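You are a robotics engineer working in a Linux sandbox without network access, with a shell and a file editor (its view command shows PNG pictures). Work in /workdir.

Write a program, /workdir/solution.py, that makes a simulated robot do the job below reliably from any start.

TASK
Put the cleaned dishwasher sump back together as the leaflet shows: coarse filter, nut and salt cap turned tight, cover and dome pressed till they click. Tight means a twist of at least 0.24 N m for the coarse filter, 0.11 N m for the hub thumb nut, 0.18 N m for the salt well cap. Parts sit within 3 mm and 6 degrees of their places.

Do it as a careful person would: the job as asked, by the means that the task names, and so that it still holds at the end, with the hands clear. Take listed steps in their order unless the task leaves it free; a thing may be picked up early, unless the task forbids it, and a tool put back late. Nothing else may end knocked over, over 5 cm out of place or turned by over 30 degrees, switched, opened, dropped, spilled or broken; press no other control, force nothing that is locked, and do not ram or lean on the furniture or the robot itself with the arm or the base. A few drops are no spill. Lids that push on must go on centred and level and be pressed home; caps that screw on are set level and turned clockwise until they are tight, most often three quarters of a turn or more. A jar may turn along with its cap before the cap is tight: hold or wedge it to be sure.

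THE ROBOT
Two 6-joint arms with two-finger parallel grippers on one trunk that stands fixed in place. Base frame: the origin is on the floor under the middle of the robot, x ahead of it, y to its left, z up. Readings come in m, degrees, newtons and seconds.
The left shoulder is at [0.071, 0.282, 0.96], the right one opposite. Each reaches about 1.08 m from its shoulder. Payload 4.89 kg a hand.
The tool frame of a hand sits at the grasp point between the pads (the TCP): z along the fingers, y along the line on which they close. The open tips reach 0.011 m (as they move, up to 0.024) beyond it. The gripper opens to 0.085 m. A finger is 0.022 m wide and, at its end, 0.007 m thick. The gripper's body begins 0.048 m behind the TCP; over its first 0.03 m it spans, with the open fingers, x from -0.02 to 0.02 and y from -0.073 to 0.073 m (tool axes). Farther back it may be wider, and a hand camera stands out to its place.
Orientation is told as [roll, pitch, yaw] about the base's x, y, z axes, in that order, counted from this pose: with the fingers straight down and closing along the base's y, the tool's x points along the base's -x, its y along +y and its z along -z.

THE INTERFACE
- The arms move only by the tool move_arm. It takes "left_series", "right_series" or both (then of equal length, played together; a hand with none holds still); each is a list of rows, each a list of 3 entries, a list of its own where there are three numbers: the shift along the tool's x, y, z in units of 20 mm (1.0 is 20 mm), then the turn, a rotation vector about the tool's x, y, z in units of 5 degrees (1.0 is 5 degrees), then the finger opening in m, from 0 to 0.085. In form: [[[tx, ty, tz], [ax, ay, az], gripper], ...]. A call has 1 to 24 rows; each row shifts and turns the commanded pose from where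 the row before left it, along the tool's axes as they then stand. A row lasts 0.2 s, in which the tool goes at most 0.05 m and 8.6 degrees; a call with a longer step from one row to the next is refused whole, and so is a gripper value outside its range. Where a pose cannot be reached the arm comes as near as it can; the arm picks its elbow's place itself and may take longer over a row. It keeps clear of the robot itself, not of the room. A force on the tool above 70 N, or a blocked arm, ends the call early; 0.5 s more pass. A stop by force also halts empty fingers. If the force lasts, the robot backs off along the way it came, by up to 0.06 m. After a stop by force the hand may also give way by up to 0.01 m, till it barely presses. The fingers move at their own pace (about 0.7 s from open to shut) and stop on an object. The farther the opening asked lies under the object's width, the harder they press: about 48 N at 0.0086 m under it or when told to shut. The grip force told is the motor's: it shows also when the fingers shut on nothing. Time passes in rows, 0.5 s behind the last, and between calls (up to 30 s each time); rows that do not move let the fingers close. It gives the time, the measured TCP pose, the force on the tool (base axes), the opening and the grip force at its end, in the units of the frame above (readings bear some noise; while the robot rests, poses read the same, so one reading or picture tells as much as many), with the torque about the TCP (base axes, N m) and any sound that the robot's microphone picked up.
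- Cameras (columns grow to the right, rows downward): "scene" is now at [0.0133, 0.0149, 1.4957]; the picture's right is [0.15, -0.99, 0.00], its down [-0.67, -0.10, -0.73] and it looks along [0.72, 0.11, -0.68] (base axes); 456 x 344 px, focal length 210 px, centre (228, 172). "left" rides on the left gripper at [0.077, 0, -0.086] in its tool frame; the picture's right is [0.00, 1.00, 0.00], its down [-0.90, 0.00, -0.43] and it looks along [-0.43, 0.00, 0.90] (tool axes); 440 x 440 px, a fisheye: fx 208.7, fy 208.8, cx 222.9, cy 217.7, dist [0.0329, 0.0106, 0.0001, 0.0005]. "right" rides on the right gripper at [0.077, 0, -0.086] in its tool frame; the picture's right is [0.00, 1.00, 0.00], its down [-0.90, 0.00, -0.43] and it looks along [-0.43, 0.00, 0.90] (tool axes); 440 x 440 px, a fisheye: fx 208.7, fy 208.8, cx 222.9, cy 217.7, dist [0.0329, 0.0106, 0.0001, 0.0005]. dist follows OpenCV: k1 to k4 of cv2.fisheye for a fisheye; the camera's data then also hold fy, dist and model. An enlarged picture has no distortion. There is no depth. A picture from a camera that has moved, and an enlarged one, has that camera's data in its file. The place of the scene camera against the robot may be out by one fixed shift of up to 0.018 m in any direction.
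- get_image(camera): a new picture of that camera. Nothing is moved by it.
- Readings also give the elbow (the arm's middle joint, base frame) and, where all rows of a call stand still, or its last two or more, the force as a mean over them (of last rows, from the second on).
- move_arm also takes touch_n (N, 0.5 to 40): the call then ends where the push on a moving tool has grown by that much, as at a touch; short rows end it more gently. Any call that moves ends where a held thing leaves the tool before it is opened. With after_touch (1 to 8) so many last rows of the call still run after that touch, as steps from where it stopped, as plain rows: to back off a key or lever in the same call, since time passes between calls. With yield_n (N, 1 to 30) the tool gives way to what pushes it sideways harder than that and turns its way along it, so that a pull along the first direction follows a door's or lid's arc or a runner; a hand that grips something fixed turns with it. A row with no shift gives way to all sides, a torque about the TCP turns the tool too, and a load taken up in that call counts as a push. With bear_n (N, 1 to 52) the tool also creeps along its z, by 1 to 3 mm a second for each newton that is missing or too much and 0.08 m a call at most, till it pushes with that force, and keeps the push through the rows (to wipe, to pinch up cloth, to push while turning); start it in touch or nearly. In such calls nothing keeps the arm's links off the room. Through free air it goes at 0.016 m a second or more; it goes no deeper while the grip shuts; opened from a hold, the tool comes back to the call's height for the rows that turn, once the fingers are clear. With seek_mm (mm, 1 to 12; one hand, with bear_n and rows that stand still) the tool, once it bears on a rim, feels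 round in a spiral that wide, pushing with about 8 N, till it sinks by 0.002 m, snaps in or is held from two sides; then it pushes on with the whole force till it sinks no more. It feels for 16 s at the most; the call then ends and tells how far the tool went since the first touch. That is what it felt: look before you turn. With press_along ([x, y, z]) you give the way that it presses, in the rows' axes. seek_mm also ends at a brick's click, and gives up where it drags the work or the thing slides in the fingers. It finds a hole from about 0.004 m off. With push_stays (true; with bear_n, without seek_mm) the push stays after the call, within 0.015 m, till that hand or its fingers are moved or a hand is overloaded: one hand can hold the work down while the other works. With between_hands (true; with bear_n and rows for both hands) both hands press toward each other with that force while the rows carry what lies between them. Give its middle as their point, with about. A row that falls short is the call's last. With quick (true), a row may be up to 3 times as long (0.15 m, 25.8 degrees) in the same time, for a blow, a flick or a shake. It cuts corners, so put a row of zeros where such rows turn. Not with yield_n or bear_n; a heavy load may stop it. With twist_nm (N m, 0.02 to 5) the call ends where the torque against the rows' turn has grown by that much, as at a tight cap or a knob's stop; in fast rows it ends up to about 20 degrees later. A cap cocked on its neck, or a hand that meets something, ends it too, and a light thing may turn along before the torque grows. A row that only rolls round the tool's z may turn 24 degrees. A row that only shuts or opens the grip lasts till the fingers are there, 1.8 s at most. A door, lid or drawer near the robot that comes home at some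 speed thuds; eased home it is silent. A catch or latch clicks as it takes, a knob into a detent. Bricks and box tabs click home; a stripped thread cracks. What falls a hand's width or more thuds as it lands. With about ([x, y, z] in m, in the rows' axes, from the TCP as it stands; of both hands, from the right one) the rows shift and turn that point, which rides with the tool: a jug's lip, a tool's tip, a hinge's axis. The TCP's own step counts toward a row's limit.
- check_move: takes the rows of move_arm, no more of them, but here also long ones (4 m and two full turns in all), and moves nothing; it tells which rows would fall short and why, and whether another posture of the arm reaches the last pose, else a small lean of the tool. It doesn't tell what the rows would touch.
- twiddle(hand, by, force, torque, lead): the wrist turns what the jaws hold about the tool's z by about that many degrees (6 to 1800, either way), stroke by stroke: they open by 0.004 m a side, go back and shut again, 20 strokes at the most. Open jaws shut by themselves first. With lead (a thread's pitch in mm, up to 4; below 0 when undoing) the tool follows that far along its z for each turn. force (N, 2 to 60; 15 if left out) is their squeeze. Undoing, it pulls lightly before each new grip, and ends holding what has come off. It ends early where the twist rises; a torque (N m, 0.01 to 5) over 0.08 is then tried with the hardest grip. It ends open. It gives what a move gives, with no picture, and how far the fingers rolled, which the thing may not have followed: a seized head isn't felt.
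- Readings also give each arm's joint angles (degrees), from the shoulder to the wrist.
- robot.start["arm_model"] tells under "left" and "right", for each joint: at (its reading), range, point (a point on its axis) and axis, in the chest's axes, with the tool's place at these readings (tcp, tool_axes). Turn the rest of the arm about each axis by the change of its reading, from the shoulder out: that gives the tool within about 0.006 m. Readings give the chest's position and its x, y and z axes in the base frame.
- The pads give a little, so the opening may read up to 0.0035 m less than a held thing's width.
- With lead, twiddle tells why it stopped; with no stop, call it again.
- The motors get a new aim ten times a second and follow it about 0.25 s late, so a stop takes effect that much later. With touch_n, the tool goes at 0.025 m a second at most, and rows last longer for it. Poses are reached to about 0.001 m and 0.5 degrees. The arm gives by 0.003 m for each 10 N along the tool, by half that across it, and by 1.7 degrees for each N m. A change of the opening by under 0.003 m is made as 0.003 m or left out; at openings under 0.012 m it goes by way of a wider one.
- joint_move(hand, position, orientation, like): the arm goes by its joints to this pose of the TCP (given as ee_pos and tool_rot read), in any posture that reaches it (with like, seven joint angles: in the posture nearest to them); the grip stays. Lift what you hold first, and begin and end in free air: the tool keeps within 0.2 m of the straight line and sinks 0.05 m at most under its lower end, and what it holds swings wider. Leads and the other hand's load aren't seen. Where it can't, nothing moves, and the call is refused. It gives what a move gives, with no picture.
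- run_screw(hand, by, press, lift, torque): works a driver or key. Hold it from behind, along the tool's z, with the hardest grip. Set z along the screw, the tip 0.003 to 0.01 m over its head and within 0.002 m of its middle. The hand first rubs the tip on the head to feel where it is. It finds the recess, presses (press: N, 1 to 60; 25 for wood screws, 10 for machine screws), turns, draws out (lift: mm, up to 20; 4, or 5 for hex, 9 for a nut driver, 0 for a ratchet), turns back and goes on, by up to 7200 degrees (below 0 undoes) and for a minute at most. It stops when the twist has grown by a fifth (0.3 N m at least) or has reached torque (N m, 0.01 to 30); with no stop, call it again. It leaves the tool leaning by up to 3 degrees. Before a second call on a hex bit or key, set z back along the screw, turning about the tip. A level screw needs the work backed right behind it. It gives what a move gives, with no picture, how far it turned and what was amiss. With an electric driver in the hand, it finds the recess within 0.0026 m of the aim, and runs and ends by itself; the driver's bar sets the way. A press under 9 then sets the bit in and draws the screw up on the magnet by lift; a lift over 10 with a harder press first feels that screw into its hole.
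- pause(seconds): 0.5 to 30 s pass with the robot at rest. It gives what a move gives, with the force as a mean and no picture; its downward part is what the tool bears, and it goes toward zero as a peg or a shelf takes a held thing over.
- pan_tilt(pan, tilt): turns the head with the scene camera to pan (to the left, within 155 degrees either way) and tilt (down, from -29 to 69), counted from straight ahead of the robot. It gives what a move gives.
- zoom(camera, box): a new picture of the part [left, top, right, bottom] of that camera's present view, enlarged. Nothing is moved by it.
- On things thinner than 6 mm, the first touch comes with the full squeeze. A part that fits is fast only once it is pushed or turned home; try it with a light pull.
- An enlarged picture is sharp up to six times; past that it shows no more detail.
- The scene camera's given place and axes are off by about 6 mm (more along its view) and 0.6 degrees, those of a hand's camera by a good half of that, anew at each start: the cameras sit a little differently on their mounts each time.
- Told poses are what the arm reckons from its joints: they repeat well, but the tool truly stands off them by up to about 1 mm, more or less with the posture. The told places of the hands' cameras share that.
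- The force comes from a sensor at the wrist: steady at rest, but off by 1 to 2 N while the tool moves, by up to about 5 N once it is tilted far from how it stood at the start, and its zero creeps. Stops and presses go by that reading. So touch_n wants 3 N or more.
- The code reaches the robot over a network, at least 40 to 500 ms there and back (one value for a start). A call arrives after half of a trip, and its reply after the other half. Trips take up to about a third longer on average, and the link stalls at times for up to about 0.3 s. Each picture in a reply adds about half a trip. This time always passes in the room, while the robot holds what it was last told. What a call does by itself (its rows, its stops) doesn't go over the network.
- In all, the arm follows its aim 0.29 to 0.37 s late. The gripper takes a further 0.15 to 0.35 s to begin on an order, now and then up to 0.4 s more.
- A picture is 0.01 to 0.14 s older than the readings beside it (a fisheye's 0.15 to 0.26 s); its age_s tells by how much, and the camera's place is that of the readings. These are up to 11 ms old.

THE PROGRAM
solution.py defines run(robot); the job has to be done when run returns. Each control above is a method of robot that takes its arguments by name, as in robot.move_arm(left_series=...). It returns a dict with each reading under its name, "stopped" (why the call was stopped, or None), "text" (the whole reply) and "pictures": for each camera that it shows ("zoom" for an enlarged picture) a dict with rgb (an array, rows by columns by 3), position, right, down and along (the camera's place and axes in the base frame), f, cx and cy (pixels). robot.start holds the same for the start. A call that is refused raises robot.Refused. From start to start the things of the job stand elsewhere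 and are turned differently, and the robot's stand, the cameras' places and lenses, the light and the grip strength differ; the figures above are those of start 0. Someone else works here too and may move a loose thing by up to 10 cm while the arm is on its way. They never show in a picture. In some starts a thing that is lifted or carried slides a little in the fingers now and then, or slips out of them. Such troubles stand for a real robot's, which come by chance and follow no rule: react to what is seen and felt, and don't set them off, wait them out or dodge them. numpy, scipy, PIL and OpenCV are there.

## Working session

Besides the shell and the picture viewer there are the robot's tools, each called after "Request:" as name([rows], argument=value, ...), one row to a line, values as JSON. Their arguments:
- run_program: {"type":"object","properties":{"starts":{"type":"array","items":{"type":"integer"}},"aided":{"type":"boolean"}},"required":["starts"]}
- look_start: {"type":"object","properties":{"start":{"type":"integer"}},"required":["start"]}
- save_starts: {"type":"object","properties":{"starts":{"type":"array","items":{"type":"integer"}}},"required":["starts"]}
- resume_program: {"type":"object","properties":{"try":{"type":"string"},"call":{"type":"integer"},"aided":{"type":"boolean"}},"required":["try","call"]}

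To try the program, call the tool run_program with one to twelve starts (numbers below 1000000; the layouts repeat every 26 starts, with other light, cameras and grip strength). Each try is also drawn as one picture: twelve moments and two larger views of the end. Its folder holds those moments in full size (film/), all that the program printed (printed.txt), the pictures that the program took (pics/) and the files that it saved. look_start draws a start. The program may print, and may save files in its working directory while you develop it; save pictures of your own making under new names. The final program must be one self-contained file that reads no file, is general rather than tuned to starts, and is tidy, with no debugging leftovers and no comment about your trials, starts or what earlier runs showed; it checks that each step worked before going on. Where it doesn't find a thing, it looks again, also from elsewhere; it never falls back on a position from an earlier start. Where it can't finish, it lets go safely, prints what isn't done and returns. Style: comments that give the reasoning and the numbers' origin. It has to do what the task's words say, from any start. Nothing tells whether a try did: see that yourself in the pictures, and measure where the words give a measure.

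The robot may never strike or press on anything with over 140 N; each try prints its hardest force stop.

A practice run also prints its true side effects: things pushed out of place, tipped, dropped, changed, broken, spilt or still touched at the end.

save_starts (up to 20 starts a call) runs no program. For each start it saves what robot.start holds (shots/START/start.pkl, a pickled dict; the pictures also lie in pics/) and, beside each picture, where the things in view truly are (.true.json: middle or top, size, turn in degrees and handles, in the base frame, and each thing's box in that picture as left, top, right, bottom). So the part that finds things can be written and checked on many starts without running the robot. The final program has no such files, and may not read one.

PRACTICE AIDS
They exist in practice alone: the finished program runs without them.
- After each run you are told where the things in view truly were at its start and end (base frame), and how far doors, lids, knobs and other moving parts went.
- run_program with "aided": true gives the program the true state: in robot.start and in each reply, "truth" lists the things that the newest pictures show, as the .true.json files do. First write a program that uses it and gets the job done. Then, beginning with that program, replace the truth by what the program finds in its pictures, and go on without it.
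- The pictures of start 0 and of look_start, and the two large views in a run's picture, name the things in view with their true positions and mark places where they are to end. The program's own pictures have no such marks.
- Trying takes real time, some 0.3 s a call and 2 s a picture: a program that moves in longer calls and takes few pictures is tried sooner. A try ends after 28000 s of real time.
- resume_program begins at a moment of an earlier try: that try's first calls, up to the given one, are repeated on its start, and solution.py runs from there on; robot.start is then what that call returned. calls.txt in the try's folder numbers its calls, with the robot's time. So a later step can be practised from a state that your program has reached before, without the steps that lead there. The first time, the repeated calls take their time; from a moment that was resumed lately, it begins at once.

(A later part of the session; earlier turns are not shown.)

```bash
cd /workdir; cat src/e_arm.py src/d_body.py
```

```text
ROW_SHIFT, ROW_TURN = 0.045, 8.0    # just under what one row may do
ROWS_PER_CALL = 24
GIVE = 0.3 * MM                     # how far the arm gives for each newton along the tool
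TRAVEL_MARGIN = 10 * MM             # the arm lags and cuts corners by about this much at speed
LINK_MARGIN = 12 * MM               # the links feel no touch, and the room is known to some 5 mm
EFFORT = np.array([2.0, 2.0, 1.2, 1.0, 1.0, 1.0])   # time that a degree of each joint costs
# Joint angles by which the left arm gets round under the screen: it folds, turns its elbow
# inward, lays it forward, unfolds, and flips its wrist. The models leave it 5 cm all the way.
ROUND_THE_SCREEN = [(-25, -32, 140, 105, 20, -20), (-97, -39, 140, 85, 20, -20), (-100, -80, 135, 30, 20, -20),
                    (-103, -86, 112, -10, 20, -20), (-150, -80, 50, 0, 20, -20)]
ELBOW_DOWN = (-155, -78, 45, 147, -90, 0)


class Spheres:
    """An obstacle made of spheres: the other arm."""

    def __init__(self, centres, radii):
        self.centres, self.radii = centres, radii

    def distance(self, points, reach):
        low, high = (self.centres - self.radii[:, None]).min(0), (self.centres + self.radii[:, None]).max(0)
        near = np.max(np.maximum(low - points, points - high), -1) < reach
        result = np.full(near.shape, np.inf)
        result[near] = (np.linalg.norm(points[near][:, None] - self.centres, axis=2) - self.radii).min(1)
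        return result


def pose_steps(start, end, step, degrees=ROW_TURN):
    """Poses along the straight way to end, no farther apart than step and degrees."""
    way = offset(start, end)
    count = max(1, math.ceil(max(np.linalg.norm(way[:3]) / step, np.degrees(np.linalg.norm(way[3:])) / degrees)))
    return list(nudged(start, np.outer(np.arange(1, count + 1) / count, way)))


def joint_steps(start, end, step):
    count = max(1, math.ceil(np.max(np.abs(end - start) * EFFORT) / step))
    return start + np.outer(np.arange(1, count + 1) / count, end - start)


def find_path(start, goal, is_free, rounds=400):
    """Joint waypoints from start to goal: straight, else in an arch, else by two random trees."""
    def open_way(a, b):
        return is_free(joint_steps(a, b, 2.0)).all()

    if open_way(start, goal):
        return [goal]
    for up in (2, 4, 7, 11, 16):
        # Shoulder and wrist turning alike lift the tool without tilting it.
        lift = np.array([0, up, 0, up, 0, 0]) * -np.sign(start[1] + start[2] / 2)
        for way in ([start, start + lift, goal + lift, goal], [start, (start + goal) / 2 + lift, goal]):
            if all(open_way(a, b) for a, b in zip(way, way[1:])):
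                return way[1:]
    trees = [[(start, None)], [(goal, None)]]

    def grow(tree, toward):
        nearest = min(tree, key=lambda node: np.linalg.norm((node[0] - toward) * EFFORT))
        steps = joint_steps(nearest[0], toward, 2.0)
        free = int(np.cumprod(is_free(steps)).sum())
        if free:
            tree.append((steps[free - 1], nearest))
        return (tree[-1] if free else nearest), free == len(steps)

    for i in range(rounds):
        spread = RANDOM.choice([8, 20, 20 + 100 * i / rounds]) / EFFORT
        sample = start + RANDOM.random() * (goal - start) + RANDOM.normal(size=6) * spread
        node, _ = grow(trees[i % 2], np.clip(sample, JOINT_LOW + 1, JOINT_HIGH - 1))
        other, joined = grow(trees[1 - i % 2], node[0])
        if joined:
            halves = [[], []]
            for half, link in zip(halves, (node, other)[::1 - 2 * (i % 2)]):
                while link:
                    half.append(link[0])
                    link = link[1]
            way = halves[0][::-1] + halves[1]
            for _ in range(40):
                # Cut corners between random points of the way.
                a, b = sorted(RANDOM.integers(len(way) - 1, size=2))
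                p, q = (way[k] + RANDOM.choice([0, RANDOM.random(), 1]) * (way[k + 1] - way[k]) for k in (a, b))
                if b > a and open_way(p, q):
                    way = way[:a + 1] + [p, q] + way[b + 1:]
            kept = [start]
            while len(way) > 1:
                way = way[next((k for k in range(len(way) - 1, 1, -1) if open_way(way[0], way[k])), 1):]
                kept.append(way[0])
            return kept[1:]
    return None


class Arm:
    """One arm with its hand and camera: readings, straight moves, and travel round obstacles."""

    def __init__(self, robot, side, scene):
        self.robot, self.side, self.scene = robot, side, scene
        self.linkage = Linkage(side)
        self.clicks = 0
        self.held, self.in_hand = None, None    # the part in the fingers, and its pose in the tool frame
        self.bias = np.eye(4)                   # makes this arm's told poses agree with the other's
        self.read(robot.start)
        self.opening = min(self.gap, 0.085)
        self.lens = robot.start["pictures"][side]
        self.camera_in_tool = inverse(self.pose) @ camera_pose(self.lens)
        self.mount = np.eye(4)      # how the camera truly sits against its told place
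        self.cast = np.zeros(2)     # its colour cast
        self.calibrated = False
        self.parked = False

    def read(self, reply):
        def value(name):
            return np.array(reply[f"{self.side}_{name}"], float)

        turned = Rotation.from_euler("xyz", value("tool_rot"), degrees=True).as_matrix()
        self.pose = self.bias @ frame(turned, value("ee_pos")) @ FINGERS_DOWN
        self.joints = np.delete(value("joint angles"), 2)   # the third of the seven is a dummy
        self.posture = self.linkage.posture(self.joints)
        self.force, self.torque = value("contact_force"), value("ft_torque")
        self.gap, self.squeeze = float(value("finger_gap")), float(value("finger_force"))
        heard = " ".join(line for line in reply["text"].splitlines() if line.startswith("heard"))
        self.clicks += "snap" in heard or "click" in heard
        if self.held:
            self.held.pose = self.pose @ self.in_hand

    def ask(self, control, **arguments):
        try:
            return getattr(self.robot, control)(**arguments)
        except self.robot.Refused as refusal:
            raise Trouble(f"{control} was refused: {refusal}") from refusal

    # ---- moving

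    def follow(self, poses, rest=0, **options):
        """Goes through the poses, a row each. Returns why it was stopped, or None."""
        self.parked &= len(poses) == 0
        poses = list(poses) + [None] * rest
        for first in range(0, len(poses), ROWS_PER_CALL):
            rows, last = [], self.pose
            for pose in poses[first:first + ROWS_PER_CALL]:
                step = np.zeros(6) if pose is None else offset(np.eye(4), inverse(last) @ pose)
                parts = math.ceil(max(np.linalg.norm(step[:3]) / 0.049, np.degrees(np.linalg.norm(step[3:])) / 8.5, 1))
                step, last = step / parts, last if pose is None else pose
                rows.append([(step[:3] / 0.02).tolist(), (np.degrees(step[3:]) / 5).tolist(), self.opening])
            reply = self.ask("move_arm", **{f"{self.side}_series": rows}, **options)
            self.read(reply)
            if reply["stopped"]:
                return reply["stopped"]
        return None

    def rest(self, rows=2, **options):
        return self.follow([], rest=rows, **options)

    def set_opening(self, opening):
        """The fingers need up to 0.75 s to begin and 0.7 s for their whole way."""
        self.opening = float(np.clip(opening, 0, 0.085))
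        self.rest(5)

    def move(self, *targets, step=0.02):
        poses = []
        for target in targets:
            poses += pose_steps(poses[-1] if poses else self.pose, target, step, 5.0)
        return self.follow(poses, rest=1)

    def settle(self, target):
        """Takes out what is left after a move, less the half millimetre by which the arm overshoots."""
        miss = target[:3, 3] - self.pose[:3, 3]
        if np.linalg.norm(miss) > 0.8 * MM:
            self.move(self.sparing(shift(*-0.5 * MM * unit(miss)) @ target), step=0.008)

    def sparing(self, target):
        """The wrist has 0.7 degrees of backlash, so chasing a smaller miss only turns it the other way."""
        close = np.degrees(np.linalg.norm(offset(self.pose, target)[3:])) < 0.8
        return frame(self.pose[:3, :3], target[:3, 3]) if close else target

    def feel(self, target, newtons=5.0, step=0.005):
        """Goes straight toward the target till it touches something. Returns how far short it stayed.

        The arm misses its aim by the same amount as long as it keeps its direction,
        so each further call in that direction takes out the miss of the one before.
        """
        start = self.pose
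        self.follow(pose_steps(start, self.sparing(target), step), touch_n=newtons)
        return float((target[:3, 3] - self.pose[:3, 3]) @ unit(target[:3, 3] - start[:3, 3]))

    def pressing(self, newtons):
        """Options for move_arm that push straight down, however the tool leans."""
        return {"bear_n": newtons, "press_along": (-self.pose[2, :3]).tolist()}

    def above(self, tool, height):
        """The tool raised. An arm that reaches back over its shoulder is nearly straight, so it rises in an arc."""
        outward = unit((tool[..., :3, 3] - self.linkage.shoulder) * [1, 1, 0])
        return frame(position=height * (UP - 0.13 * self.posture[0] * outward)) @ tool

    def unload(self, weight):
        """Backs off till it barely presses; else the hand would spring down when the fingers open."""
        for _ in range(2):
            push = self.force[2] - weight
            if push > 3:
                self.move(raised(self.pose, GIVE * (push - 1.5)))

    def as_obstacle(self):
        centres, radii = self.linkage.spheres(self.joints)
        hand = apply(self.pose, np.array([[0, 0, -0.02], [0.02, 0, -0.09], [0, 0, -0.17]]))
        return Spheres(np.r_[centres, hand], np.r_[radii, 0.08, 0.09, 0.05] + 0.03)

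    def clearance(self, joints, hand, things, reach=0.01):
        """The least gap between the things and the hand's spheres or the arm's links, for each set of joints."""
        result = np.full(len(joints), reach)
        links, thickness = self.linkage.spheres(joints)
        bodies = [(apply(self.linkage.tool(joints), hand[:, :3]), hand[:, 3], things),
                  (links, thickness + LINK_MARGIN,
                   self.scene.room + [self.scene.clutter] + [t for t in things if isinstance(t, Spheres)])]
        for centres, radii, obstacles in bodies:
            low, high = centres.min((0, 1)), centres.max((0, 1))
            for thing in obstacles:
                if isinstance(thing, Thing):
                    away = np.maximum(np.maximum(low - thing.centre(), thing.centre() - high), 0)
                    if np.linalg.norm(away) > thing.shape.radius + radii.max() + reach:
                        continue
                result = np.minimum(result, (thing.distance(centres, radii + reach) - radii).min(1))
        return result

    def travel_room(self, joints):
        """Clearance beyond the margin that travel at speed needs, with whatever the hand holds."""
        hand = hand_spheres(min(self.gap, self.opening), abs(self.gap - self.opening) / 2)
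        hand = hand[(hand[:, 3] > MM) | (np.arange(len(hand)) % 3 == 0)]
        if self.held:
            points = apply(self.in_hand, self.held.shape.edges[::4, 0])
            # The far ends of a long part swing wider.
            hand = np.r_[hand, np.c_[points, 0.08 * np.hypot(points[:, 0], points[:, 1])]]
        return self.clearance(joints, hand + [0, 0, 0, TRAVEL_MARGIN], self.scene.in_way_of_travel(self))

    def way_out(self, joints):
        """From a tight spot: small joint steps, each the one that gains most room."""
        moves = np.array(list(itertools.product((0, 1, -1), repeat=5)))
        moves = np.c_[unit(moves), np.zeros(len(moves))] * 2 / EFFORT
        way = [joints]
        while len(way) < 40 and self.travel_room(way[-1][None])[0] < 0:
            best = np.argmax(self.travel_room(way[-1] + moves) - 0.05 * MM * np.count_nonzero(moves, 1))
            if best == 0:
                break
            way.append(way[-1] + moves[best])
        return way

    def plan(self, goal, rounds=400):
        """Joint waypoints from here to the goal, or None."""
        first, last = self.way_out(self.joints), self.way_out(goal)
        allowed = min(0, *self.travel_room(np.array([first[-1], last[-1]])))

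        def is_free(joints):
            # The tool must not swing up, and no row may ask for a straight wrist.
            steady = (self.linkage.tool(joints)[:, 2, 2] < -0.2) & (np.abs(np.abs(joints[:, 4]) - 90) < 70)
            return steady & (self.travel_room(joints) >= allowed)

        way = find_path(first[-1], last[-1], is_free, rounds) if allowed > -TRAVEL_MARGIN / 2 else None
        return way and first[1:] + way + last[-2::-1]

    def travel(self, target, make_way=True):
        """Goes to a pose in free air along a planned way."""
        if make_way:
            self.scene.make_way_for(self)
        goal, reachable = self.linkage.solve(target, self.posture)
        way = self.plan(goal) if reachable else None
        if way is None:
            raise Trouble(f"no free way for the {self.side} arm")
        poses = [self.pose]
        for a, b in zip([self.joints] + way, way):
            fine = self.linkage.tool(joint_steps(a, b, 0.4))
            for pose, ahead in zip(fine, fine[1:]):
                turned = np.degrees(np.arccos(np.clip((np.sum(poses[-1][:3, :3] * ahead[:3, :3]) - 1) / 2, -1, 1)))
                if np.linalg.norm(ahead[:3, 3] - poses[-1][:3, 3]) > ROW_SHIFT or turned > ROW_TURN:
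                    poses.append(pose)
            poses += [fine[-1]] * (1 + (len(fine) > 10))    # a still row keeps the corner from being cut
        # The arm needs a second to come to rest, and a picture is up to 0.26 s older than its told place.
        stopped = self.follow(poses[1:], rest=3)
        miss = offset(self.pose, target)
        if stopped or np.linalg.norm(miss[:3]) > 8 * MM or np.degrees(np.linalg.norm(miss[3:])) > 4:
            raise Trouble(f"the {self.side} arm did not get through ({stopped or 'fell short'})")

    def swing(self, goal):
        """Goes to joint angles of any posture, in short calls after each of which the joints must be as planned."""
        hand = hand_spheres(self.gap)
        hand = hand[hand[:, 3] > 9 * MM]

        def is_free(joints):
            links, thickness = self.linkage.spheres(joints)
            # The first 17 spheres are the upper arm and the forearm, the last two the wrist.
            ends = np.concatenate([apply(self.linkage.tool(joints), hand[:, :3]), links[:, -2:]], 1)
            apart = np.linalg.norm(ends[:, :, None] - links[:, None, :17], axis=3) - thickness[:17]
            own = (apart.min(2) - np.r_[hand[:, 3], thickness[-2:]]).min(1)
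            trunk = (self.scene.trunk.distance(links[:, 3:], 0.1) - thickness[3:]).min(1)
            return (np.minimum(own, trunk) > 2 * TRAVEL_MARGIN) & (self.travel_room(joints) >= 0.8 * TRAVEL_MARGIN)

        self.scene.make_way_for(self)
        way = find_path(self.joints, np.array(goal, float), is_free)
        if way is None:
            raise Trouble(f"the {self.side} arm has no room to swing round")
        poses = []
        for joints in np.concatenate([joint_steps(a, b, 16) for a, b in zip([self.joints] + way, way)]):
            poses += pose_steps(poses[-1] if poses else self.pose, self.linkage.tool(joints), 0.04)
            # With a straight wrist a pose does not tell the joint angles, so it does not stop there.
            if abs(joints[4]) > 8:
                if self.follow(poses, rest=1) or np.abs(self.joints - joints)[:3].max() > 6:
                    raise Trouble(f"the {self.side} arm does not swing round")
                poses = []

    def turn_elbow_down(self):
        """Where the screen bars the elbow from coming forward upright, the arm can still reach out under it."""
        if self.posture != (True, True):
            for goal in ROUND_THE_SCREEN * (not self.posture[0]) + [ELBOW_DOWN]:
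                self.swing(goal)

    # ---- looking

    def zoom(self, point, half, rest=0):
        """An enlarged picture that reaches `half` metres to each side of the point."""
        self.rest(rest)
        lens = self.lens
        local = apply(inverse(self.pose @ self.camera_in_tool @ self.mount), point[None])[0]
        # The window in the plain picture; enlarging more than six times shows no more detail.
        reach = max(math.atan2(half, np.linalg.norm(local)), math.radians(10))
        low, high = (np.tan(np.clip(np.arctan2(local[:2], local[2]) + side * reach, -0.95, 0.95)) for side in (-1, 1))
        corners = np.array([[low, [low[0], high[1]]], [[high[0], low[1]], high]])
        # Its corners in the fisheye picture.
        angle = np.arctan(np.linalg.norm(corners, axis=2, keepdims=True))
        bent = angle * (1 + sum(k * angle ** (2 * i + 2) for i, k in enumerate(lens["dist"])))
        uv = np.clip([lens["cx"], lens["cy"]] + lens["f"] * bent * unit(corners), 0, lens["rgb"].shape[1::-1])
        box = uv[0, :, 0].max(), uv[:, 0, 1].max(), uv[1, :, 0].min(), uv[:, 1, 1].min()
        return View(self.ask("zoom", camera=self.side, box=[round(v) for v in box])["pictures"]["zoom"], self)

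    def stations(self, point, half, distance, slant, unlike=(), ignore=()):
        """Tool poses from which the camera has a free view of the point, the handiest first, with their costs.

        They favour that distance and slant from straight above, and differ from the views in `unlike`.
        """
        azimuth, lean, factor, roll = (a.ravel() for a in np.meshgrid(
            np.arange(0, 360, 30) + RANDOM.uniform(0, 30), (4, 14, 24, 34, 44, 54), (1, 1.2, 1.5, 1.9),
            np.arange(0, 360, 20) + RANDOM.uniform(0, 20)))
        # The fingertips show from 6 degrees under the picture's middle, so the point is kept above it.
        above = np.clip(np.degrees(np.arctan2(half, distance * factor)) - 3, 4, 24)
        cameras = shift(*point) @ turn("z", azimuth) @ turn("y", lean) @ shift(z=distance * factor) \
            @ FINGERS_DOWN @ turn("z", roll) @ turn("x", -above)
        tools = cameras @ inverse(self.camera_in_tool)
        joints, ok = self.linkage.solve(tools, self.posture)
        cost = np.max(np.abs(joints - self.joints) * EFFORT, 1) / 90 + ((lean - slant) / 15) ** 2 + 2 * (factor - 1)
        for view in unlike:
            apart = angle_between(cameras[:, :3, 3] - point, view.camera[:3, 3] - point)
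            cost += 5 * np.exp(-(apart / 28) ** 2)
            if not self.calibrated:
                # Only different rolls tell a shifted camera from a shifted pan.
                cost += 4 * np.exp(-(angle_between(cameras[:, :3, 0], view.camera[:3, 0]) / 45) ** 2)
        order = np.flatnonzero(ok & (tools[:, 2, 2] < -0.55))
        order = order[np.argsort(cost[order])]
        probes = point + np.r_[[[0, 0, 0]], ring_of_points(min(0.4 * half / MM, 25), 0, 4)]
        blockers = [thing for thing in self.scene.solid_things() if thing not in ignore]
        for batch in np.array_split(order, len(order) // 40 + 1):
            for i in batch[self.travel_room(joints[batch]) >= 0] if len(batch) else ():
                eye = cameras[i, :3, 3]
                ray = point + np.outer(np.linspace(0, 1, 8), eye - point)
                if not hidden(probes, eye, blockers).any() \
                        and self.scene.other(self).as_obstacle().distance(ray, 0.05).min() > 0:
                    yield tools[i], cost[i]

    def look(self, point, half, distance, slant, unlike=(), ignore=()):
        self.scene.make_way_for(self)
        for tool, _ in itertools.islice(self.stations(point, half, distance, slant, unlike, ignore), 3):
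            with suppress(Trouble):
                self.travel(tool)
                return self.zoom(point, half)
        raise Trouble(f"the {self.side} camera gets no free view")


# ------------------------------------------------------------ arms and hands
# Link lengths, offsets and joint ranges are those of robot.start["arm_model"];
# the gripper's outline was measured in pictures from the other hand.

FINGERS_DOWN = np.diag([-1.0, 1.0, -1.0, 1.0])
UPPER_ARM, FOREARM, WRIST_SIDE, WRIST_AHEAD, WRIST_TO_TCP = 0.425, 0.392, 0.134, 0.1, 0.242
# The elbow keeps a bend of 10 degrees, and each joint a few degrees of its range in hand.
# From 151 degrees of the fifth joint on, the gripper would meet the wrist.
JOINT_LOW = np.array([-168, -94, 10, -63, -146, -171])
JOINT_HIGH = np.array([168, 110, 160, 270, 146, 171])


def tip_reach(gap):
    """How far the fingertips stand beyond the TCP: they swing on links 57.5 mm long."""
    return math.sqrt(0.0575 ** 2 - (gap / 2 - 0.0055) ** 2) - 0.033


def finger_boxes(gap):
    """Corners (tool frame) of boxes that cover the fingers with a little to spare."""
    inner, tip = gap / 2 / MM, tip_reach(gap) / MM
    boxes = [((-12, 12), (inner - 0.7, inner + 9), (tip - 39, tip + 1)),
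             ((-10, 10), (inner + 7, inner + 15), (tip - 45, tip - 5)),
             ((-21, 21), (inner - 1, inner + 35), (tip - 60, tip - 37)),
             ((-21, 21), (0, 78), (-70, -44))]
    return [np.array(list(itertools.product(*box))) * [1, side, 1] * MM for box in boxes for side in (1, -1)]


def hand_spheres(gap, play=0.0):
    """Spheres (x, y, z, radius) that cover the hand while each finger opens by `play` more."""
    inner, tip = gap / 2 / MM, tip_reach(gap) / MM
    pad, back = inner + 7.5 + play / MM, inner + 14 + play / MM
    finger = [(x, y, tip, 0.7) for x in np.linspace(-11, 11, 7) for y in (inner + 0.7, (inner + pad) / 2, pad)]
    finger += [(x, y, tip - up, 0.7) for x in (-11, 0, 11) for y in (inner + 0.7, pad) for up in (6, 13, 21, 30)]
    finger += [(x, back, tip - up, 0.7) for x in (-8, 0, 8) for up in (6, 14, 24, 34)]
    finger += [(x, inner + 13, tip - 48, 13) for x in (-8, 8)] + [(x, back + 10, tip - 51, 10) for x in (-5, 5)]
    finger += [(0, (back + 70) / 2, -50, 15), (0, 60, -66, 16), (0, 58, -82, 18), (0, 24, -70, 26)]
    body = [(0, 0, -70, 26), (0, 0, -120, 44), (0, 0, -155, 44), (0, 0, -190, 44),
            (81, 0, -98, 24), (-43, 0, -94, 22), (-43, 0, -110, 22)]
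    return np.r_[finger, np.array(finger) * [1, -1, 1, 1], body] * MM


class Linkage:
    """Forward and inverse kinematics of one arm; joints are six angles in degrees."""

    def __init__(self, side):
        self.sign = 1 if side == "left" else -1
        self.shoulder = np.array([0.06, 0.42 * self.sign, 0.96])

    def frames(self, joints):
        """Frames at the shoulder, the elbow, the forearm's end, the wrist and the TCP."""
        s, q = self.sign, np.moveaxis(joints, -1, 0)
        shoulder = shift(*self.shoulder) @ turn("z", -s * q[0]) @ turn("y", q[1])
        elbow = shoulder @ shift(z=UPPER_ARM) @ turn("y", q[2])
        end = elbow @ shift(z=FOREARM) @ turn("y", -q[3])
        wrist = end @ shift(WRIST_AHEAD, -s * WRIST_SIDE) @ turn("x", s * (q[4] - 90))
        return shoulder, elbow, end, wrist, wrist @ turn("z", s * q[5]) @ FINGERS_DOWN @ shift(z=WRIST_TO_TCP)

    def tool(self, joints):
        return self.frames(joints)[-1]

    def posture(self, joints):
        """Whether the arm reaches back over its shoulder, and whether its wrist is flipped."""
        wrist = self.frames(joints)[3][:3, 3] - self.shoulder
        return bool(wrist @ turn("z", -self.sign * joints[0])[:3, 0] < 0), bool(joints[4] < 0)

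    def solve(self, tools, posture):
        """Joint angles for the tool poses in that posture, and which of them are within range."""
        s, (backward, flipped) = self.sign, posture
        wrist = tools[..., :3, 3] - WRIST_TO_TCP * tools[..., :3, 2] - self.shoulder
        away = np.hypot(wrist[..., 0], wrist[..., 1])
        aside = s * np.degrees(np.arcsin(np.minimum(WRIST_SIDE / away, 1)))
        azimuth = np.degrees(np.arctan2(wrist[..., 1], wrist[..., 0])) + (180 - aside if backward else aside)
        m = turn("z", -azimuth) @ tools @ FINGERS_DOWN
        pitch = np.degrees(np.arctan2(m[..., 0, 2], m[..., 2, 2])) + 180 * flipped
        swing = np.degrees(np.arcsin(np.clip(-m[..., 1, 2], -1, 1)))
        roll = np.degrees(np.arctan2(m[..., 1, 0], m[..., 1, 1])) + 180 * flipped
        ahead = np.sqrt(np.maximum(away ** 2 - WRIST_SIDE ** 2, 0)) * (-1 if backward else 1) \
            - WRIST_AHEAD * np.cos(np.radians(pitch))
        above = wrist[..., 2] + WRIST_AHEAD * np.sin(np.radians(pitch))
        bend = np.arccos(np.clip((ahead ** 2 + above ** 2 - UPPER_ARM ** 2 - FOREARM ** 2)
                                 / (2 * UPPER_ARM * FOREARM), -1, 1))
        lift = np.degrees(np.arctan2(ahead, above)
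                          - np.arctan2(FOREARM * np.sin(bend), UPPER_ARM + FOREARM * np.cos(bend)))
        joints = np.stack([wrap(-s * azimuth), lift, np.degrees(bend), wrap(lift + np.degrees(bend) - pitch - 105) + 105,
                           wrap(90 + s * (180 - swing if flipped else swing)), wrap(s * roll)], -1)
        # Near a straight wrist, or with the wrist over the shoulder, small steps need wild joint motion.
        regular = (np.abs(swing) < 70) & (away > WRIST_SIDE + 0.04)
        return joints, regular & np.all((joints > JOINT_LOW) & (joints < JOINT_HIGH), -1)

    def spheres(self, joints):
        """Centres and radii of spheres that cover the arm from its upper arm to its wrist."""
        shoulder, elbow, end, wrist, _ = self.frames(joints)
        inward = -self.sign
        links = [(shoulder, [(0, 0.135 * inward, z, 0.056) for z in (0.15, 0.25, 0.35)]),
                 (elbow, [(0, y * inward, 0, 0.06) for y in (-0.003, 0.07, 0.15)]
                  + [(0, -0.003 * inward, z, r) for z, r in zip(np.arange(1, 12) * 0.032, (0.058, 0.055, 0.05, *[0.044] * 8))]),
                 (end, [(0, y * inward, 0, 0.05) for y in (-0.01, 0.06, 0.134)] + [(-0.03, 0.134 * inward, 0, 0.05)]),
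                 (wrist, [(0, 0, 0.02, 0.05), (0, 0, -0.03, 0.05)])]
        centres = np.concatenate([apply(link, np.array(rows)[:, :3]) for link, rows in links], -2)
        return centres, np.array([row[3] for _, rows in links for row in rows])
```

```bash
cd /workdir; cat src/f_scene.py
```

```text
# --------------------------------------------------------------------- scene

FOUND = 0.5     # fit quality from which a thing counts as seen; wrong matches stay well under it
SURE = 0.65     # no part fits a look-alike as well as this
FINE_STEP = 4 * MM
LOOSE = uncertainty(4, 4, 12, 12)
LEVEL = uncertainty(4, 0.3, 0.2, 8)
RESTING = uncertainty(4, 0.5, 3, 8)


def merit(part, seen):
    """Parts mostly stand or lie flat; a leaning pose has more freedom to match by chance."""
    usual = tilt(seen.pose) < 1.5 or (part.tall and abs(tilt(seen.pose) - part.lying) < 4)
    return seen.quality - 0.07 * (not usual)


class Scene:
    """What is known of the room, the pan and the parts, and the looking that keeps it up to date."""

    def __init__(self, robot):
        self.board, self.holder, self.screen = make_board(), make_holder(), make_screen()
        self.pan, self.parts = make_pan(), make_parts()
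        self.room, self.screen_known = [], False
        self.arms = [Arm(robot, side, self) for side in ("right", "left")]
        # Travel stays over the tallest loose part (70 mm), wherever one may have been put meanwhile.
        self.clutter = Thing("clutter", Shape().box(-1000, 1000, -2000, 2000, -700, 72), shift(1.5, 0, BOARD_TOP))
        self.trunk = make_trunk()

    def other(self, arm):
        return self.arms[arm is self.arms[0]]

    def solid_things(self, without=None):
        return [thing for thing in (self.pan, self.holder, *self.parts) if thing.pose is not None and thing is not without]

    def in_way_of_hand(self, without=None):
        return self.room + [self.trunk] + [self.board] * (self.board.pose is not None) + self.solid_things(without)

    def in_way_of_travel(self, arm):
        return self.in_way_of_hand(arm.held) + [self.clutter, self.other(arm).as_obstacle()]

    def make_way_for(self, arm):
        self.park(self.other(arm))

    def park(self, arm):
        """Takes an arm out to its own side, where it hides nothing and touches nothing."""
        if arm.parked or (arm.side == "left" and not self.screen_known):
            return
        if arm.posture[0]:
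            # With its elbow down it raises its forearm instead.
            spots = [arm.linkage.tool(np.array([aside, lift, bend, lift + bend + 180 * arm.posture[1], *arm.joints[4:]]))
                     for bend in (75, 60, 45) for aside in (-164, -155, -145) for lift in (-78, -86)]
        elif arm.calibrated:
            spots = [shift(x, arm.linkage.sign * y, z) @ turn("y", lean) @ FINGERS_DOWN for y in (0.62, 0.52, 0.42)
                     for lean in (0, 25, -25) for z in (1.02, 1.1, 0.95) for x in (0.6, 0.7, 0.8, 0.9, 0.5)]
        else:
            # An arm that takes no part in the work only draws its hand in.
            spots = [shift(0.39, arm.linkage.sign * y, z) @ FINGERS_DOWN for y in (0.4, 0.3, 0.2) for z in (1.0, 0.95)]
        joints, ok = arm.linkage.solve(np.array(spots), arm.posture)
        for i in np.flatnonzero(ok & (arm.travel_room(joints) > 5 * MM))[:3]:
            with suppress(Trouble):
                arm.travel(spots[i], make_way=False)
                break
        arm.parked = True

    def over_pan(self, point):
        return bool(np.all(np.abs(apply(inverse(self.pan.pose), point[None])[0, :2]) < -self.pan.shape.low[:2]))

    def support(self, points):
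        """Height of whatever lies under the points: table, board, or the pan and what sits in it."""
        own = apply(inverse(self.board.pose), points)
        on_board = np.all((own[:, :2] > self.board.shape.low[:2]) & (own[:, :2] < self.board.shape.high[:2]), 1)
        top = self.board.pose[2, 3]
        height = np.where(on_board, top, top + self.board.shape.low[2])
        levels = top + np.arange(1, 135, 2) * MM
        near = np.flatnonzero(np.linalg.norm(points[:, :2] - self.pan.pose[:2, 3], axis=1) < 0.19)
        column = np.stack(np.broadcast_arrays(points[near, :1], points[near, 1:2], levels), -1)
        for thing in [self.pan] + [part for part in self.parts if part.seated]:
            inside = thing.distance(column, 0.0) < 0
            height[near] = np.maximum(height[near], (inside * (levels + MM)).max(1, initial=0))
        return height

    def resting(self, part, spots, attitudes):
        """The part in each attitude, with its middle over each spot and its lowest edge on the support."""
        centred = attitudes @ shift(*-part.shape.middle)
        outline = np.r_[part.shape.edges[:, 0], [[0, 0, 0]]]
        centred = raised(centred, -apply(centred, outline)[..., 2].min(1))
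        return combine(shift(spots[:, 0], spots[:, 1], self.support(spots)), centred)

    def attitudes(self, part, step, odd=False):
        """The ways a part may lie, in turns that move its ends by about step. Odd ones are rarer."""
        yaws = turn("z", np.linspace(0, 360, max(8, round(5 * part.shape.radius / step)), endpoint=False))
        if not part.round:
            flat = yaws[:len(yaws) // len(part.spins) + 1]
            return combine(flat, turn("y", np.array([-6, 6]))) if odd else flat
        ways = [np.eye(4)[None]] * (not odd) + [combine(yaws, turn("y", part.lying))] * (part.tall != odd)
        if odd:
            ways += [combine(yaws[::2], turn("y", 27))] + [turn("y", np.array([180]))] * (not part.reversible)
        return np.concatenate(ways)

    # ---- board, pan and cameras

    def set_board(self, pose):
        self.board.pose = pose
        self.room = make_room(pose) + [self.screen] * (self.screen.pose is not None)
        self.clutter.pose = pose @ shift(0.7)

    def set_pan(self, pose):
        for part in self.parts:
            if part.seated:
                part.pose = pose @ inverse(self.pan.pose) @ part.pose
        self.pan.pose = pose

    def find_pan(self):
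        """From high up with the right hand, whose elbow has nothing in its way. Returns the pictures.

        The robot may stand turned away from the table. It looks first in the direction of its hands.
        """
        arm, between = self.arms[0], sum(arm.pose[:2, 3] for arm in self.arms)
        for facing in sorted((0, -45, 45), key=lambda degrees: abs(degrees - 0.7 * bearing(between))):
            for x, y, z, yaw in ((0.64, -0.1, 1.14, 0), (0.7, -0.22, 1.1, 25), (0.55, -0.15, 1.2, -20)):
                ahead = turn("z", facing)
                with suppress(Trouble):
                    arm.travel(ahead @ shift(x, y, z) @ turn("z", yaw) @ FINGERS_DOWN)
                    views = [arm.zoom(point, 0.36) for point in apply(ahead, np.array([[0.82, -0.2, TABLE_TOP],
                                                                                     [0.82, 0.22, TABLE_TOP]]))]
                    seen = self.search_pan(ahead @ shift(0.85, 0.03, BOARD_TOP), views, 0.2, 0.35)
                    if seen.quality > 0.6 * FOUND:
                        self.pan.pose = shift(*seen.pose[:2, 3], BOARD_TOP) @ turn("z", heading(seen.pose))
                        self.set_board(shift(*self.pan.pose[:3, 3]) @ ahead)    # will do till the board is measured
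                        return views
        raise Trouble("the pan is not to be seen")

    def find_board(self, views):
        """The pan stands near the board's middle, and the board's long side is toward the robot."""
        for view in views:
            view.forget()
        poses = combine(self.board.pose, grid(0.09, 0.15, 0.01), turn("z", np.arange(-24, 25, 1.5)))
        guesses = search(self.board, poses, views, 0.01, keep=5, lean=0, lift=0)
        seen = best_fit(self.board, guesses, views, uncertainty(10, 0.1, 0.01, 2), widths=(5, 4, 3, 2, 1.5, 1.5),
                        others=[self.pan])
        if seen.quality < 0.6 * FOUND:
            raise Trouble("the board is not to be seen")
        self.set_board(shift(*seen.pose[:2, 3], self.pan.pose[2, 3]) @ turn("z", heading(seen.pose)))

    def find_screen(self):
        """The left elbow may start within millimetres of the screen, so that arm rests till it is measured."""
        arm, views, ahead = self.arms[0], [], turn("z", heading(self.board.pose))
        self.screen.pose = self.board.pose @ SCREEN_NEAR
        self.set_board(self.board.pose)
        corner = apply(self.screen.pose, np.array([[0.05, 0, 0.05]]))[0]
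        # From over the left arm, and rolled so that the fingers are not in the way.
        for x, y, z in ((0.33, 0, 1.48), (0.53, 0, 1.46), (0.68, 0, 1.36), (0.62, 0.1, 1.48), (0.43, -0.08, 1.54)):
            with suppress(Trouble):
                arm.travel(ahead @ shift(x, y, z) @ turn("z", 95) @ turn("y", -66) @ turn("z", 65) @ FINGERS_DOWN)
                views.append(arm.zoom(corner, 0.18))
            # One view alone does not tell how far off it is.
            if len(views) >= (3 if y == 0 else 2):
                poses = combine(grid(0.05, 0.06, 0.006), self.screen.pose)
                guesses = [frame(self.screen.pose[:3, :3], guess[:3, 3])
                           for guess in search(self.screen, poses, views, 0.006, lean=0, lift=0)]
                seen = best_fit(self.screen, guesses, views, uncertainty(10, 0.1, 0.05, 0.05),
                                widths=(4, 3, 2, 2, 1.5, 1.5, 1, 1))
                if seen.quality > FOUND:
                    self.screen.pose, self.screen_known = seen.pose, True
                    return

    def comes_forward(self, arm):
        """Whether the arm gets over the pan with its elbow up. The screen may bar it, or the pan be too far."""
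        near = self.pan.pose[:2, 3] - 0.1 * self.board.pose[:2, 0]
        goal, reachable = arm.linkage.solve(shift(*near, 1.0) @ FINGERS_DOWN, (False, False))
        if not (self.screen_known and reachable and arm.posture == (False, False)):
            return False
        self.make_way_for(arm)
        return arm.joints[1] > 0 or arm.plan(goal, rounds=100) is not None

    def search_pan(self, around, views, half_x, half_y):
        poses = combine(around, grid(half_x, half_y, 0.016), turn("z", np.arange(0, 360, 6)))
        # The pan's outline is nearly the same when turned half round, so both ways are tried in detail.
        found = search(self.pan, poses, views, 0.014, keep=3, lean=0.2, lift=0.4)
        found += search(self.pan, combine(found[0], turn("z", 180), grid(0.01, 0.01, 0.005)), views, 0.008,
                        keep=1, lean=0.2, lift=0.4) if found else []
        return best_fit(self.pan, found, views, uncertainty(10, 6, 1, 3), others=[p for p in self.parts if p.seated])

    def calibrate(self, arm, count):
        """Finds how the camera sits on its hand, from pictures of the pan taken at different rolls and slants.

        The told place is off by up to a centimetre in the picture; the parts have 1 to 2 mm of play.
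        """
        views, sightings, start = [], [], self.pan.pose
        for i in range(2 * count):
            distance, slant = ((0.3, 12), (0.2, 32), (0.3, 35))[i % 3]
            point = apply(self.pan.pose, np.array([[0.07 * (-1) ** i, -0.02, 0.06]]))[0]
            views.append(arm.look(point, 0.4 * distance, distance, slant, unlike=views, ignore=[self.pan]))
            guesses = search(self.pan, combine(self.pan.pose, grid(0.02, 0.02, 0.004)), views[-1:], 0.006,
                             keep=1, lean=0.4)
            seen = best_fit(self.pan, guesses, views[-1:], uncertainty(5, 5, 1, 1))
            if seen.quality > FOUND:
                seen = fit(self.pan, seen.pose, views[-1:], uncertainty(10, 10, 2, 2), widths=(0.6, 0.5, 0.4, 0.4))
                sightings.append((views[-1], inverse(views[-1].camera) @ seen.pose, seen.information))
                self.adjust(arm, sightings, start)
            if len(sightings) == count:
                break
        if len(sightings) < 2:
            raise Trouble(f"the {arm.side} camera does not make out the pan")
        chroma = []
        for view, _, _ in sightings:
            row, column, ok = view.lookup(view.project(apply(self.pan.pose, self.pan.core)))
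            chroma += list((view.image[row, column][:, [0, 2]] - view.image[row, column][:, 1:2])[ok])
        # The pan's deck is a slightly blue grey.
        arm.cast, arm.calibrated = np.median(chroma, 0) - [-0.01, 0.02], True
        if self.other(arm).calibrated:
            # Each arm's told poses are off by a millimetre or so, but much the same all over the board.
            arm.bias, self.pan.pose = start @ inverse(self.pan.pose), start
            arm.rest(1)
        return views

    def adjust(self, arm, sightings, start):
        """Least squares for the pan's pose and the camera's mount, from the pan as each picture showed it."""
        for _ in range(3):
            # The mount is off by some 4 mm and 0.4 degrees; the pan stands level.
            normal, pull = np.zeros((12, 12)), np.zeros(12)
            normal[:6, :6] = uncertainty(2, 1.5, 0.01, 0.2) if self.other(arm).calibrated else uncertainty(30, 5, 0.01, 10)
            normal[6:, 6:] = uncertainty(5, 5, 0.5, 0.5)
            pull[:6] = normal[:6, :6] @ offset(self.pan.pose, start)
            pull[6:] = normal[6:, 6:] @ offset(arm.mount, np.eye(4))
            for view, relative, information in sightings:
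                seen = view.camera @ relative
                slopes = np.c_[np.eye(6), -np.stack([offset(seen, view.told @ nudged(arm.mount, 1e-5 * axis) @ relative)
                                                     for axis in np.eye(6)], 1) / 1e-5]
                # The told tool poses are themselves off by some 0.3 mm, differently in each posture.
                weight = np.linalg.inv(np.linalg.inv(information + np.eye(6))
                                       + np.linalg.inv(uncertainty(0.3, 0.3, 0.05, 0.05)))
                normal += slopes.T @ weight @ slopes
                pull += slopes.T @ weight @ offset(self.pan.pose, seen)
            step = np.linalg.solve(normal, pull)
            self.pan.pose, arm.mount = nudged(self.pan.pose, step[:6]), nudged(arm.mount, step[6:])

    def measure_pan(self, shape, views):
        """Climbs to the best fit nearby: edges run as little as 2.5 mm apart, so a fit may rest on the wrong one."""
        def fit_from(pose):
            # What sits in the pan goes along with it, so that the same edges stay hidden.
            seated = [Thing("", part.shape, pose @ inverse(self.pan.pose) @ part.pose) for part in self.parts if part.seated]
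            return fit(Thing("", shape), pose, views, uncertainty(3, 0.5, 0.01, 0.5), others=seated + self.solid_things(self.pan))

        best = Fit(self.pan.pose, 0.0, None)
        for _ in range(4):
            before = best
            best = max(map(fit_from, combine(before.pose, grid(0.0025, 0.0025, 0.0025))), key=lambda f: f.quality)
            if np.linalg.norm(offset(before.pose, best.pose)[:3]) < 1.5 * MM:
                break
        return Fit(shift(*best.pose[:2, 3], self.pan.pose[2, 3]) @ turn("z", heading(best.pose)), best.quality, None)

    def locate_pan(self):
        """Makes sure of the pan's place from wide pictures, which are good to about a millimetre."""
        views = []
        for attempt in range(5):
            half, distance = (0.16, 0.3) if attempt < 2 else (0.26, 0.4)
            views.append(self.look(self.pan.centre(), half, distance, 18, views, self.solid_things()))
            if attempt >= 2:
                found = self.search_pan(self.pan.pose, views[2:], 0.13, 0.13)
                if found.quality > 0.8 * FOUND:
                    self.set_pan(shift(*found.pose[:2, 3], self.pan.pose[2, 3]) @ turn("z", heading(found.pose)))
            seen = self.measure_pan(self.pan.shape, views)
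            # One picture is enough to confirm the place, but not to change it.
            moved = np.ptp(apply(np.array([seen.pose, self.pan.pose]), self.pan.core), axis=0).max() > 2 * MM
            if seen.quality > 0.85 * FOUND and (attempt or not moved):
                if moved or attempt >= 2:
                    self.set_pan(seen.pose)
                return
        raise Trouble("the pan is not to be seen")

    def locate_seat(self, part, arm):
        """Screwing drags the pan by a millimetre or two, so each seat is measured anew by the arm that fills it."""
        fittings = make_pan(rim=0, spacing=2).shape
        for _ in range(2):
            before, mouth = self.pan.pose, raised(self.pan.pose @ part.seat, part.entry)[:3, 3]
            seen = self.measure_pan(fittings, self.close_views(mouth, 0.06, 0.2, self.solid_things(), arm))
            if seen.quality > FOUND:
                return self.set_pan(seen.pose)
            self.locate_pan()
            if self.pan.pose is before:
                return None     # the seat is hidden by what sits in it already

    # ---- parts

    def look(self, point, half, distance, slant, unlike=(), ignore=(), arm=None):
        """A view by the given arm, or by the one that is handier."""
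        def cost(candidate):
            best = next(candidate.stations(point, half, distance, slant, unlike, ignore), (None, np.inf))[1]
            return best + 1.5 * candidate.parked + 3 * np.linalg.norm(point - candidate.linkage.shoulder)

        arms = [arm] if arm else sorted((a for a in self.arms if a.calibrated), key=cost)
        for candidate in arms:
            try:
                return candidate.look(point, half, distance, slant, unlike, ignore)
            except Trouble:
                if candidate is arms[-1]:
                    raise

    def close_views(self, point, half, distance, ignore, arm=None):
        """Two pictures of one camera from different sides."""
        first = self.look(point, half, distance, 24, (), ignore, arm)
        return [first, self.look(point, half, distance, 24, [first], ignore, first.arm)]

    def survey(self, slant=8, size=1.0):
        """Six overlapping pictures that cover the board and a hand's width of the table round it, or size times that."""
        tiles = np.array([(-0.1, 0.32), (0.11, 0.32), (-0.13, 0), (0.13, 0), (0.11, -0.32), (-0.1, -0.32)])
        views = []
        for point in apply(self.board.pose, np.c_[tiles * [1, size], np.full(6, 0.02)]):
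            with suppress(Trouble):
                views.append(self.look(point, 0.19 * size, 0.35 * size, slant, ignore=self.solid_things()))
        return views

    def candidates(self, part, views, around, half_x, half_y, step, odd=False, on_pan=False):
        """Fits of the part at the likeliest places in that rectangle, clear of what is known to be elsewhere."""
        spots = combine(around, grid(half_x, half_y, step))[:, :3, 3]
        spots = spots[apply(inverse(self.board.pose), spots)[:, 0] > self.room[0].shape.low[0]]    # on the table
        others = self.solid_things(part)
        probes = np.c_[spots[:, :2], self.support(spots) + 4 * MM]
        if not on_pan:
            probes[:, 2] = self.board.pose[2, 3] + 4 * MM
        for thing in others:
            free = thing.distance(probes, 0.01) > (8 * MM if thing in self.parts and not thing.seated else MM)
            spots, probes = spots[free], probes[free]
        if len(spots) == 0:
            return []
        poses = self.resting(part, spots, self.attitudes(part, step, odd))
        freedom = 1.0 if odd else 0.3
        guesses = search(part, poses, views, step, 3 if part.colour in HUES else 6, freedom, freedom, others)
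        fits = [self.settled(part, fit(part, pose, views, LOOSE, others=others), views) for pose in guesses]
        fits, places = [f for f in fits if self.plausible(part, f.pose)], []
        # A wide grid finds the place, but may miss the way the part lies there.
        for place in part.centre(np.reshape(guesses, (-1, 4, 4))) if step > FINE_STEP else ():
            if all(f.quality < SURE for f in fits) and all(np.linalg.norm(place - old) > 0.02 for old in places):
                places.append(place)
                fits += self.candidates(part, views, shift(*place), 0.016, 0.016, FINE_STEP, odd, on_pan)
        return fits

    def end_for_end(self, part, pose, views):
        """A lying tube looks much the same the other way round, so that way is fitted too."""
        if not 45 < tilt(pose) < 135:
            return []
        centre, others = part.centre(pose), self.solid_things(part)
        turned = combine(shift(*centre), grid(0.012, 0.012, 0.004), turn("z", np.arange(168, 193, 6)), shift(*-centre) @ pose)
        return [fit(part, guess, views, LOOSE, others=others) for guess in search(part, turned, views, FINE_STEP, keep=1)]

    def plausible(self, part, pose):
        """No part reaches into the board or another thing, nor lies within or round another loose part."""
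        away = part.centre(pose) - part.centre(self.pan.pose @ part.seat)
        if np.linalg.norm(away[:2]) < 6 * MM:
            # Much of a seated part is hidden, so that a wrong fit, sunk into the seat, can come close to the true one.
            return away[2] > -3 * MM
        others, outline = self.solid_things(part), apply(pose, part.shape.edges[:, 0])
        for other in others:
            if other in self.parts and not self.over_pan(other.centre()):
                middle = apply(inverse(other.pose), np.r_[part.centre(pose)[:2], other.centre()[2]][None])[0]
                if np.all((middle > other.shape.low - 3 * MM) & (middle < other.shape.high + 3 * MM)):
                    return False
        return overlap(part, pose[None], others)[0] < 4 * MM \
            and min(thing.distance(outline, 0.0).min() for thing in [self.board] + self.room) > -3 * MM

    def settled(self, part, free, views):
        """One picture tells little of depth, so a part near its support is fitted again as resting on it.

        One that seems nearly level on the board, on the table or in its seat is exactly so.
        """
        pose, seat, tries = free.pose, self.pan.pose @ part.seat, []
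        if part.reversible and tilt(pose) > 90:
            pose = pose @ shift(z=part.shape.high[2]) @ turn("x", 180)
        centre = part.centre(pose)
        if tilt(pose) < 12:
            floor = seat[2, 3] if np.linalg.norm(centre - part.centre(seat)) < 6 * MM else self.support(centre[None])[0]
            level = shift(*centre) @ turn("z", heading(pose)) @ shift(*-part.shape.middle)
            tries.append((level, level[2, 3] - floor, LEVEL))
        if not self.over_pan(centre):
            outline = apply(pose, part.shape.edges[:, 0])
            tries.append((pose, np.min(outline[:, 2] - self.support(outline)), RESTING))
        ray = np.linalg.inv(free.information + LOOSE)[2, :3]    # the way in which it is least sure
        for guess, gap, prior in tries:
            if abs(gap) < 10 * MM:
                guesses = shift(*-gap * ray / ray[2]) @ guess @ turn("z", np.zeros(1) if part.round else np.arange(-2, 3))
                seen = best_fit(part, guesses, views, prior, others=self.solid_things(part))
                if seen.quality > free.quality - 0.04:
                    return seen
        return Fit(pose, free.quality, free.information)

    def find_parts(self):
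        """First sight of all parts."""
        views = self.survey()
        board = fit(self.board, shift(*self.board.pose[:2, 3], self.pan.pose[2, 3]) @ turn("z", heading(self.board.pose)),
                    views, uncertainty(10, 0.1, 0.01, 2), widths=(5, 4, 3, 2, 1.5, 1, 1), others=[self.pan])
        self.set_board(board.pose)
        self.assign(views, 0.23, 0.49)
        guesses = search(self.holder, combine(self.board.pose, grid(0.19, 0.38, 0.004)), views, 0.004, lean=0, lift=0,
                         others=self.solid_things())
        holder = best_fit(self.holder, guesses, views, LEVEL, others=self.solid_things())
        self.holder.pose = holder.pose if holder.quality > 0.8 * FOUND else None

    def assign(self, views, half_x, half_y, on_pan=False):
        """Finds the parts whose places are unknown. The best fits go first, so that look-alikes are left their own."""
        def take(found, least):
            for part, seen in sorted(found, key=lambda pair: -merit(*pair)):
                if part.pose is None and merit(part, seen) > least and self.plausible(part, seen.pose):
                    part.pose = seen.pose

        found = []
        for odd in (False, True):
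            for part in sorted(self.parts, key=lambda p: (p.colour not in HUES, -p.shape.radius)):
                if part.pose is None:
                    fits = self.candidates(part, views, self.board.pose, half_x, half_y, self.step_for(part), odd, on_pan)
                    found += [(part, seen) for seen in fits]
                    take(found, SURE)
        take(found, 0.9 * FOUND)

    @staticmethod
    def step_for(part):
        """A search grid of a fifth of the part's size loses none of them."""
        return float(np.clip(part.shape.radius / 5, FINE_STEP, 9 * MM))

    def inspect(self, part):
        """Two close pictures from different sides. Says whether the part is where it was thought to be."""
        centre = part.centre()
        ignore = [part] + ([self.pan] + [p for p in self.parts if p.seated]) * self.over_pan(centre)
        views = self.close_views(centre, part.shape.radius + 0.02, max(0.2, 2.4 * part.shape.radius), ignore)
        others = self.solid_things(part)
        guesses = search(part, combine(grid(0.006, 0.006, 0.003), part.pose), views, FINE_STEP, keep=1)
        found = [self.settled(part, fit(part, pose, views, LOOSE, others=others), views) for pose in guesses + [part.pose]]
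        found += self.end_for_end(part, max(found, key=lambda f: f.quality).pose, views)
        for odd in (False, True):
            if max(f.quality for f in found) < 0.75:
                found += self.candidates(part, views, shift(*centre), 0.02, 0.02, FINE_STEP, odd, on_pan=True)
        seat, found = part.centre(self.pan.pose @ part.seat), [f for f in found if self.plausible(part, f.pose)]
        best = max(found, key=lambda f: merit(part, f) + 0.06 * (np.linalg.norm(part.centre(f.pose) - centre) < 3 * MM),
                   default=Fit(None, 0.0, None))
        in_seat = best.quality > 0 and np.linalg.norm(part.centre(best.pose) - seat) < 8 * MM
        seen = best.quality > FOUND * (0.9 if in_seat else 1.1)
        if seen:
            part.pose = best.pose
        return seen

    def locate(self, part):
        """Makes sure of a part's pose: where it was last seen, then round there, then everywhere."""
        if part.pose is not None and self.inspect(part):
            return
        part.lose()
        last = part.last_seen
        for attempt in range(0 if last is not None else 1, 4):
            if attempt == 0:
                views, area = [], (shift(*last), 0.13, 0.13)
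                for _ in range(3):
                    with suppress(Trouble):
                        views.append(self.look(last, 0.16, 0.32, 15, unlike=views, ignore=self.solid_things()))
            else:
                slant, size = ((15, 1.0), (30, 1.0), (15, 1.35))[attempt - 1]
                views, area = self.survey(slant, size), (self.board.pose, 0.3 * size, 0.52 * size)
            self.drop_missing(views)
            if attempt == 2:
                # A look-alike may have been given its place.
                for other in self.parts:
                    if not other.seated:
                        other.lose()
                self.assign(views, *area[1:], on_pan=True)
                part.lose()
            for odd in (False, True):
                found = self.candidates(part, views, *area, self.step_for(part), odd, on_pan=True)
                for guess in sorted(found, key=lambda f: -f.quality)[:2]:
                    if guess.quality > 0.8 * FOUND:
                        part.pose = guess.pose
                        with suppress(Trouble):
                            if self.inspect(part):
                                return
                        part.pose = None
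        raise Trouble(f"the {part.name} is not to be found")

    def drop_missing(self, views):
        """Forgets loose parts that the pictures ought to show and don't, so that their places are searched too."""
        for part in self.parts:
            if part.pose is not None and not part.seated:
                showing = [v for v in views if v.lookup(v.project(apply(part.pose, part.core)))[2].all()
                           and not hidden(part.centre()[None], v.camera[:3, 3], self.solid_things(part))[0]]
                if showing and fit(part, part.pose, showing, LOOSE, others=self.solid_things(part)).quality < 0.6 * FOUND:
                    part.lose()
```

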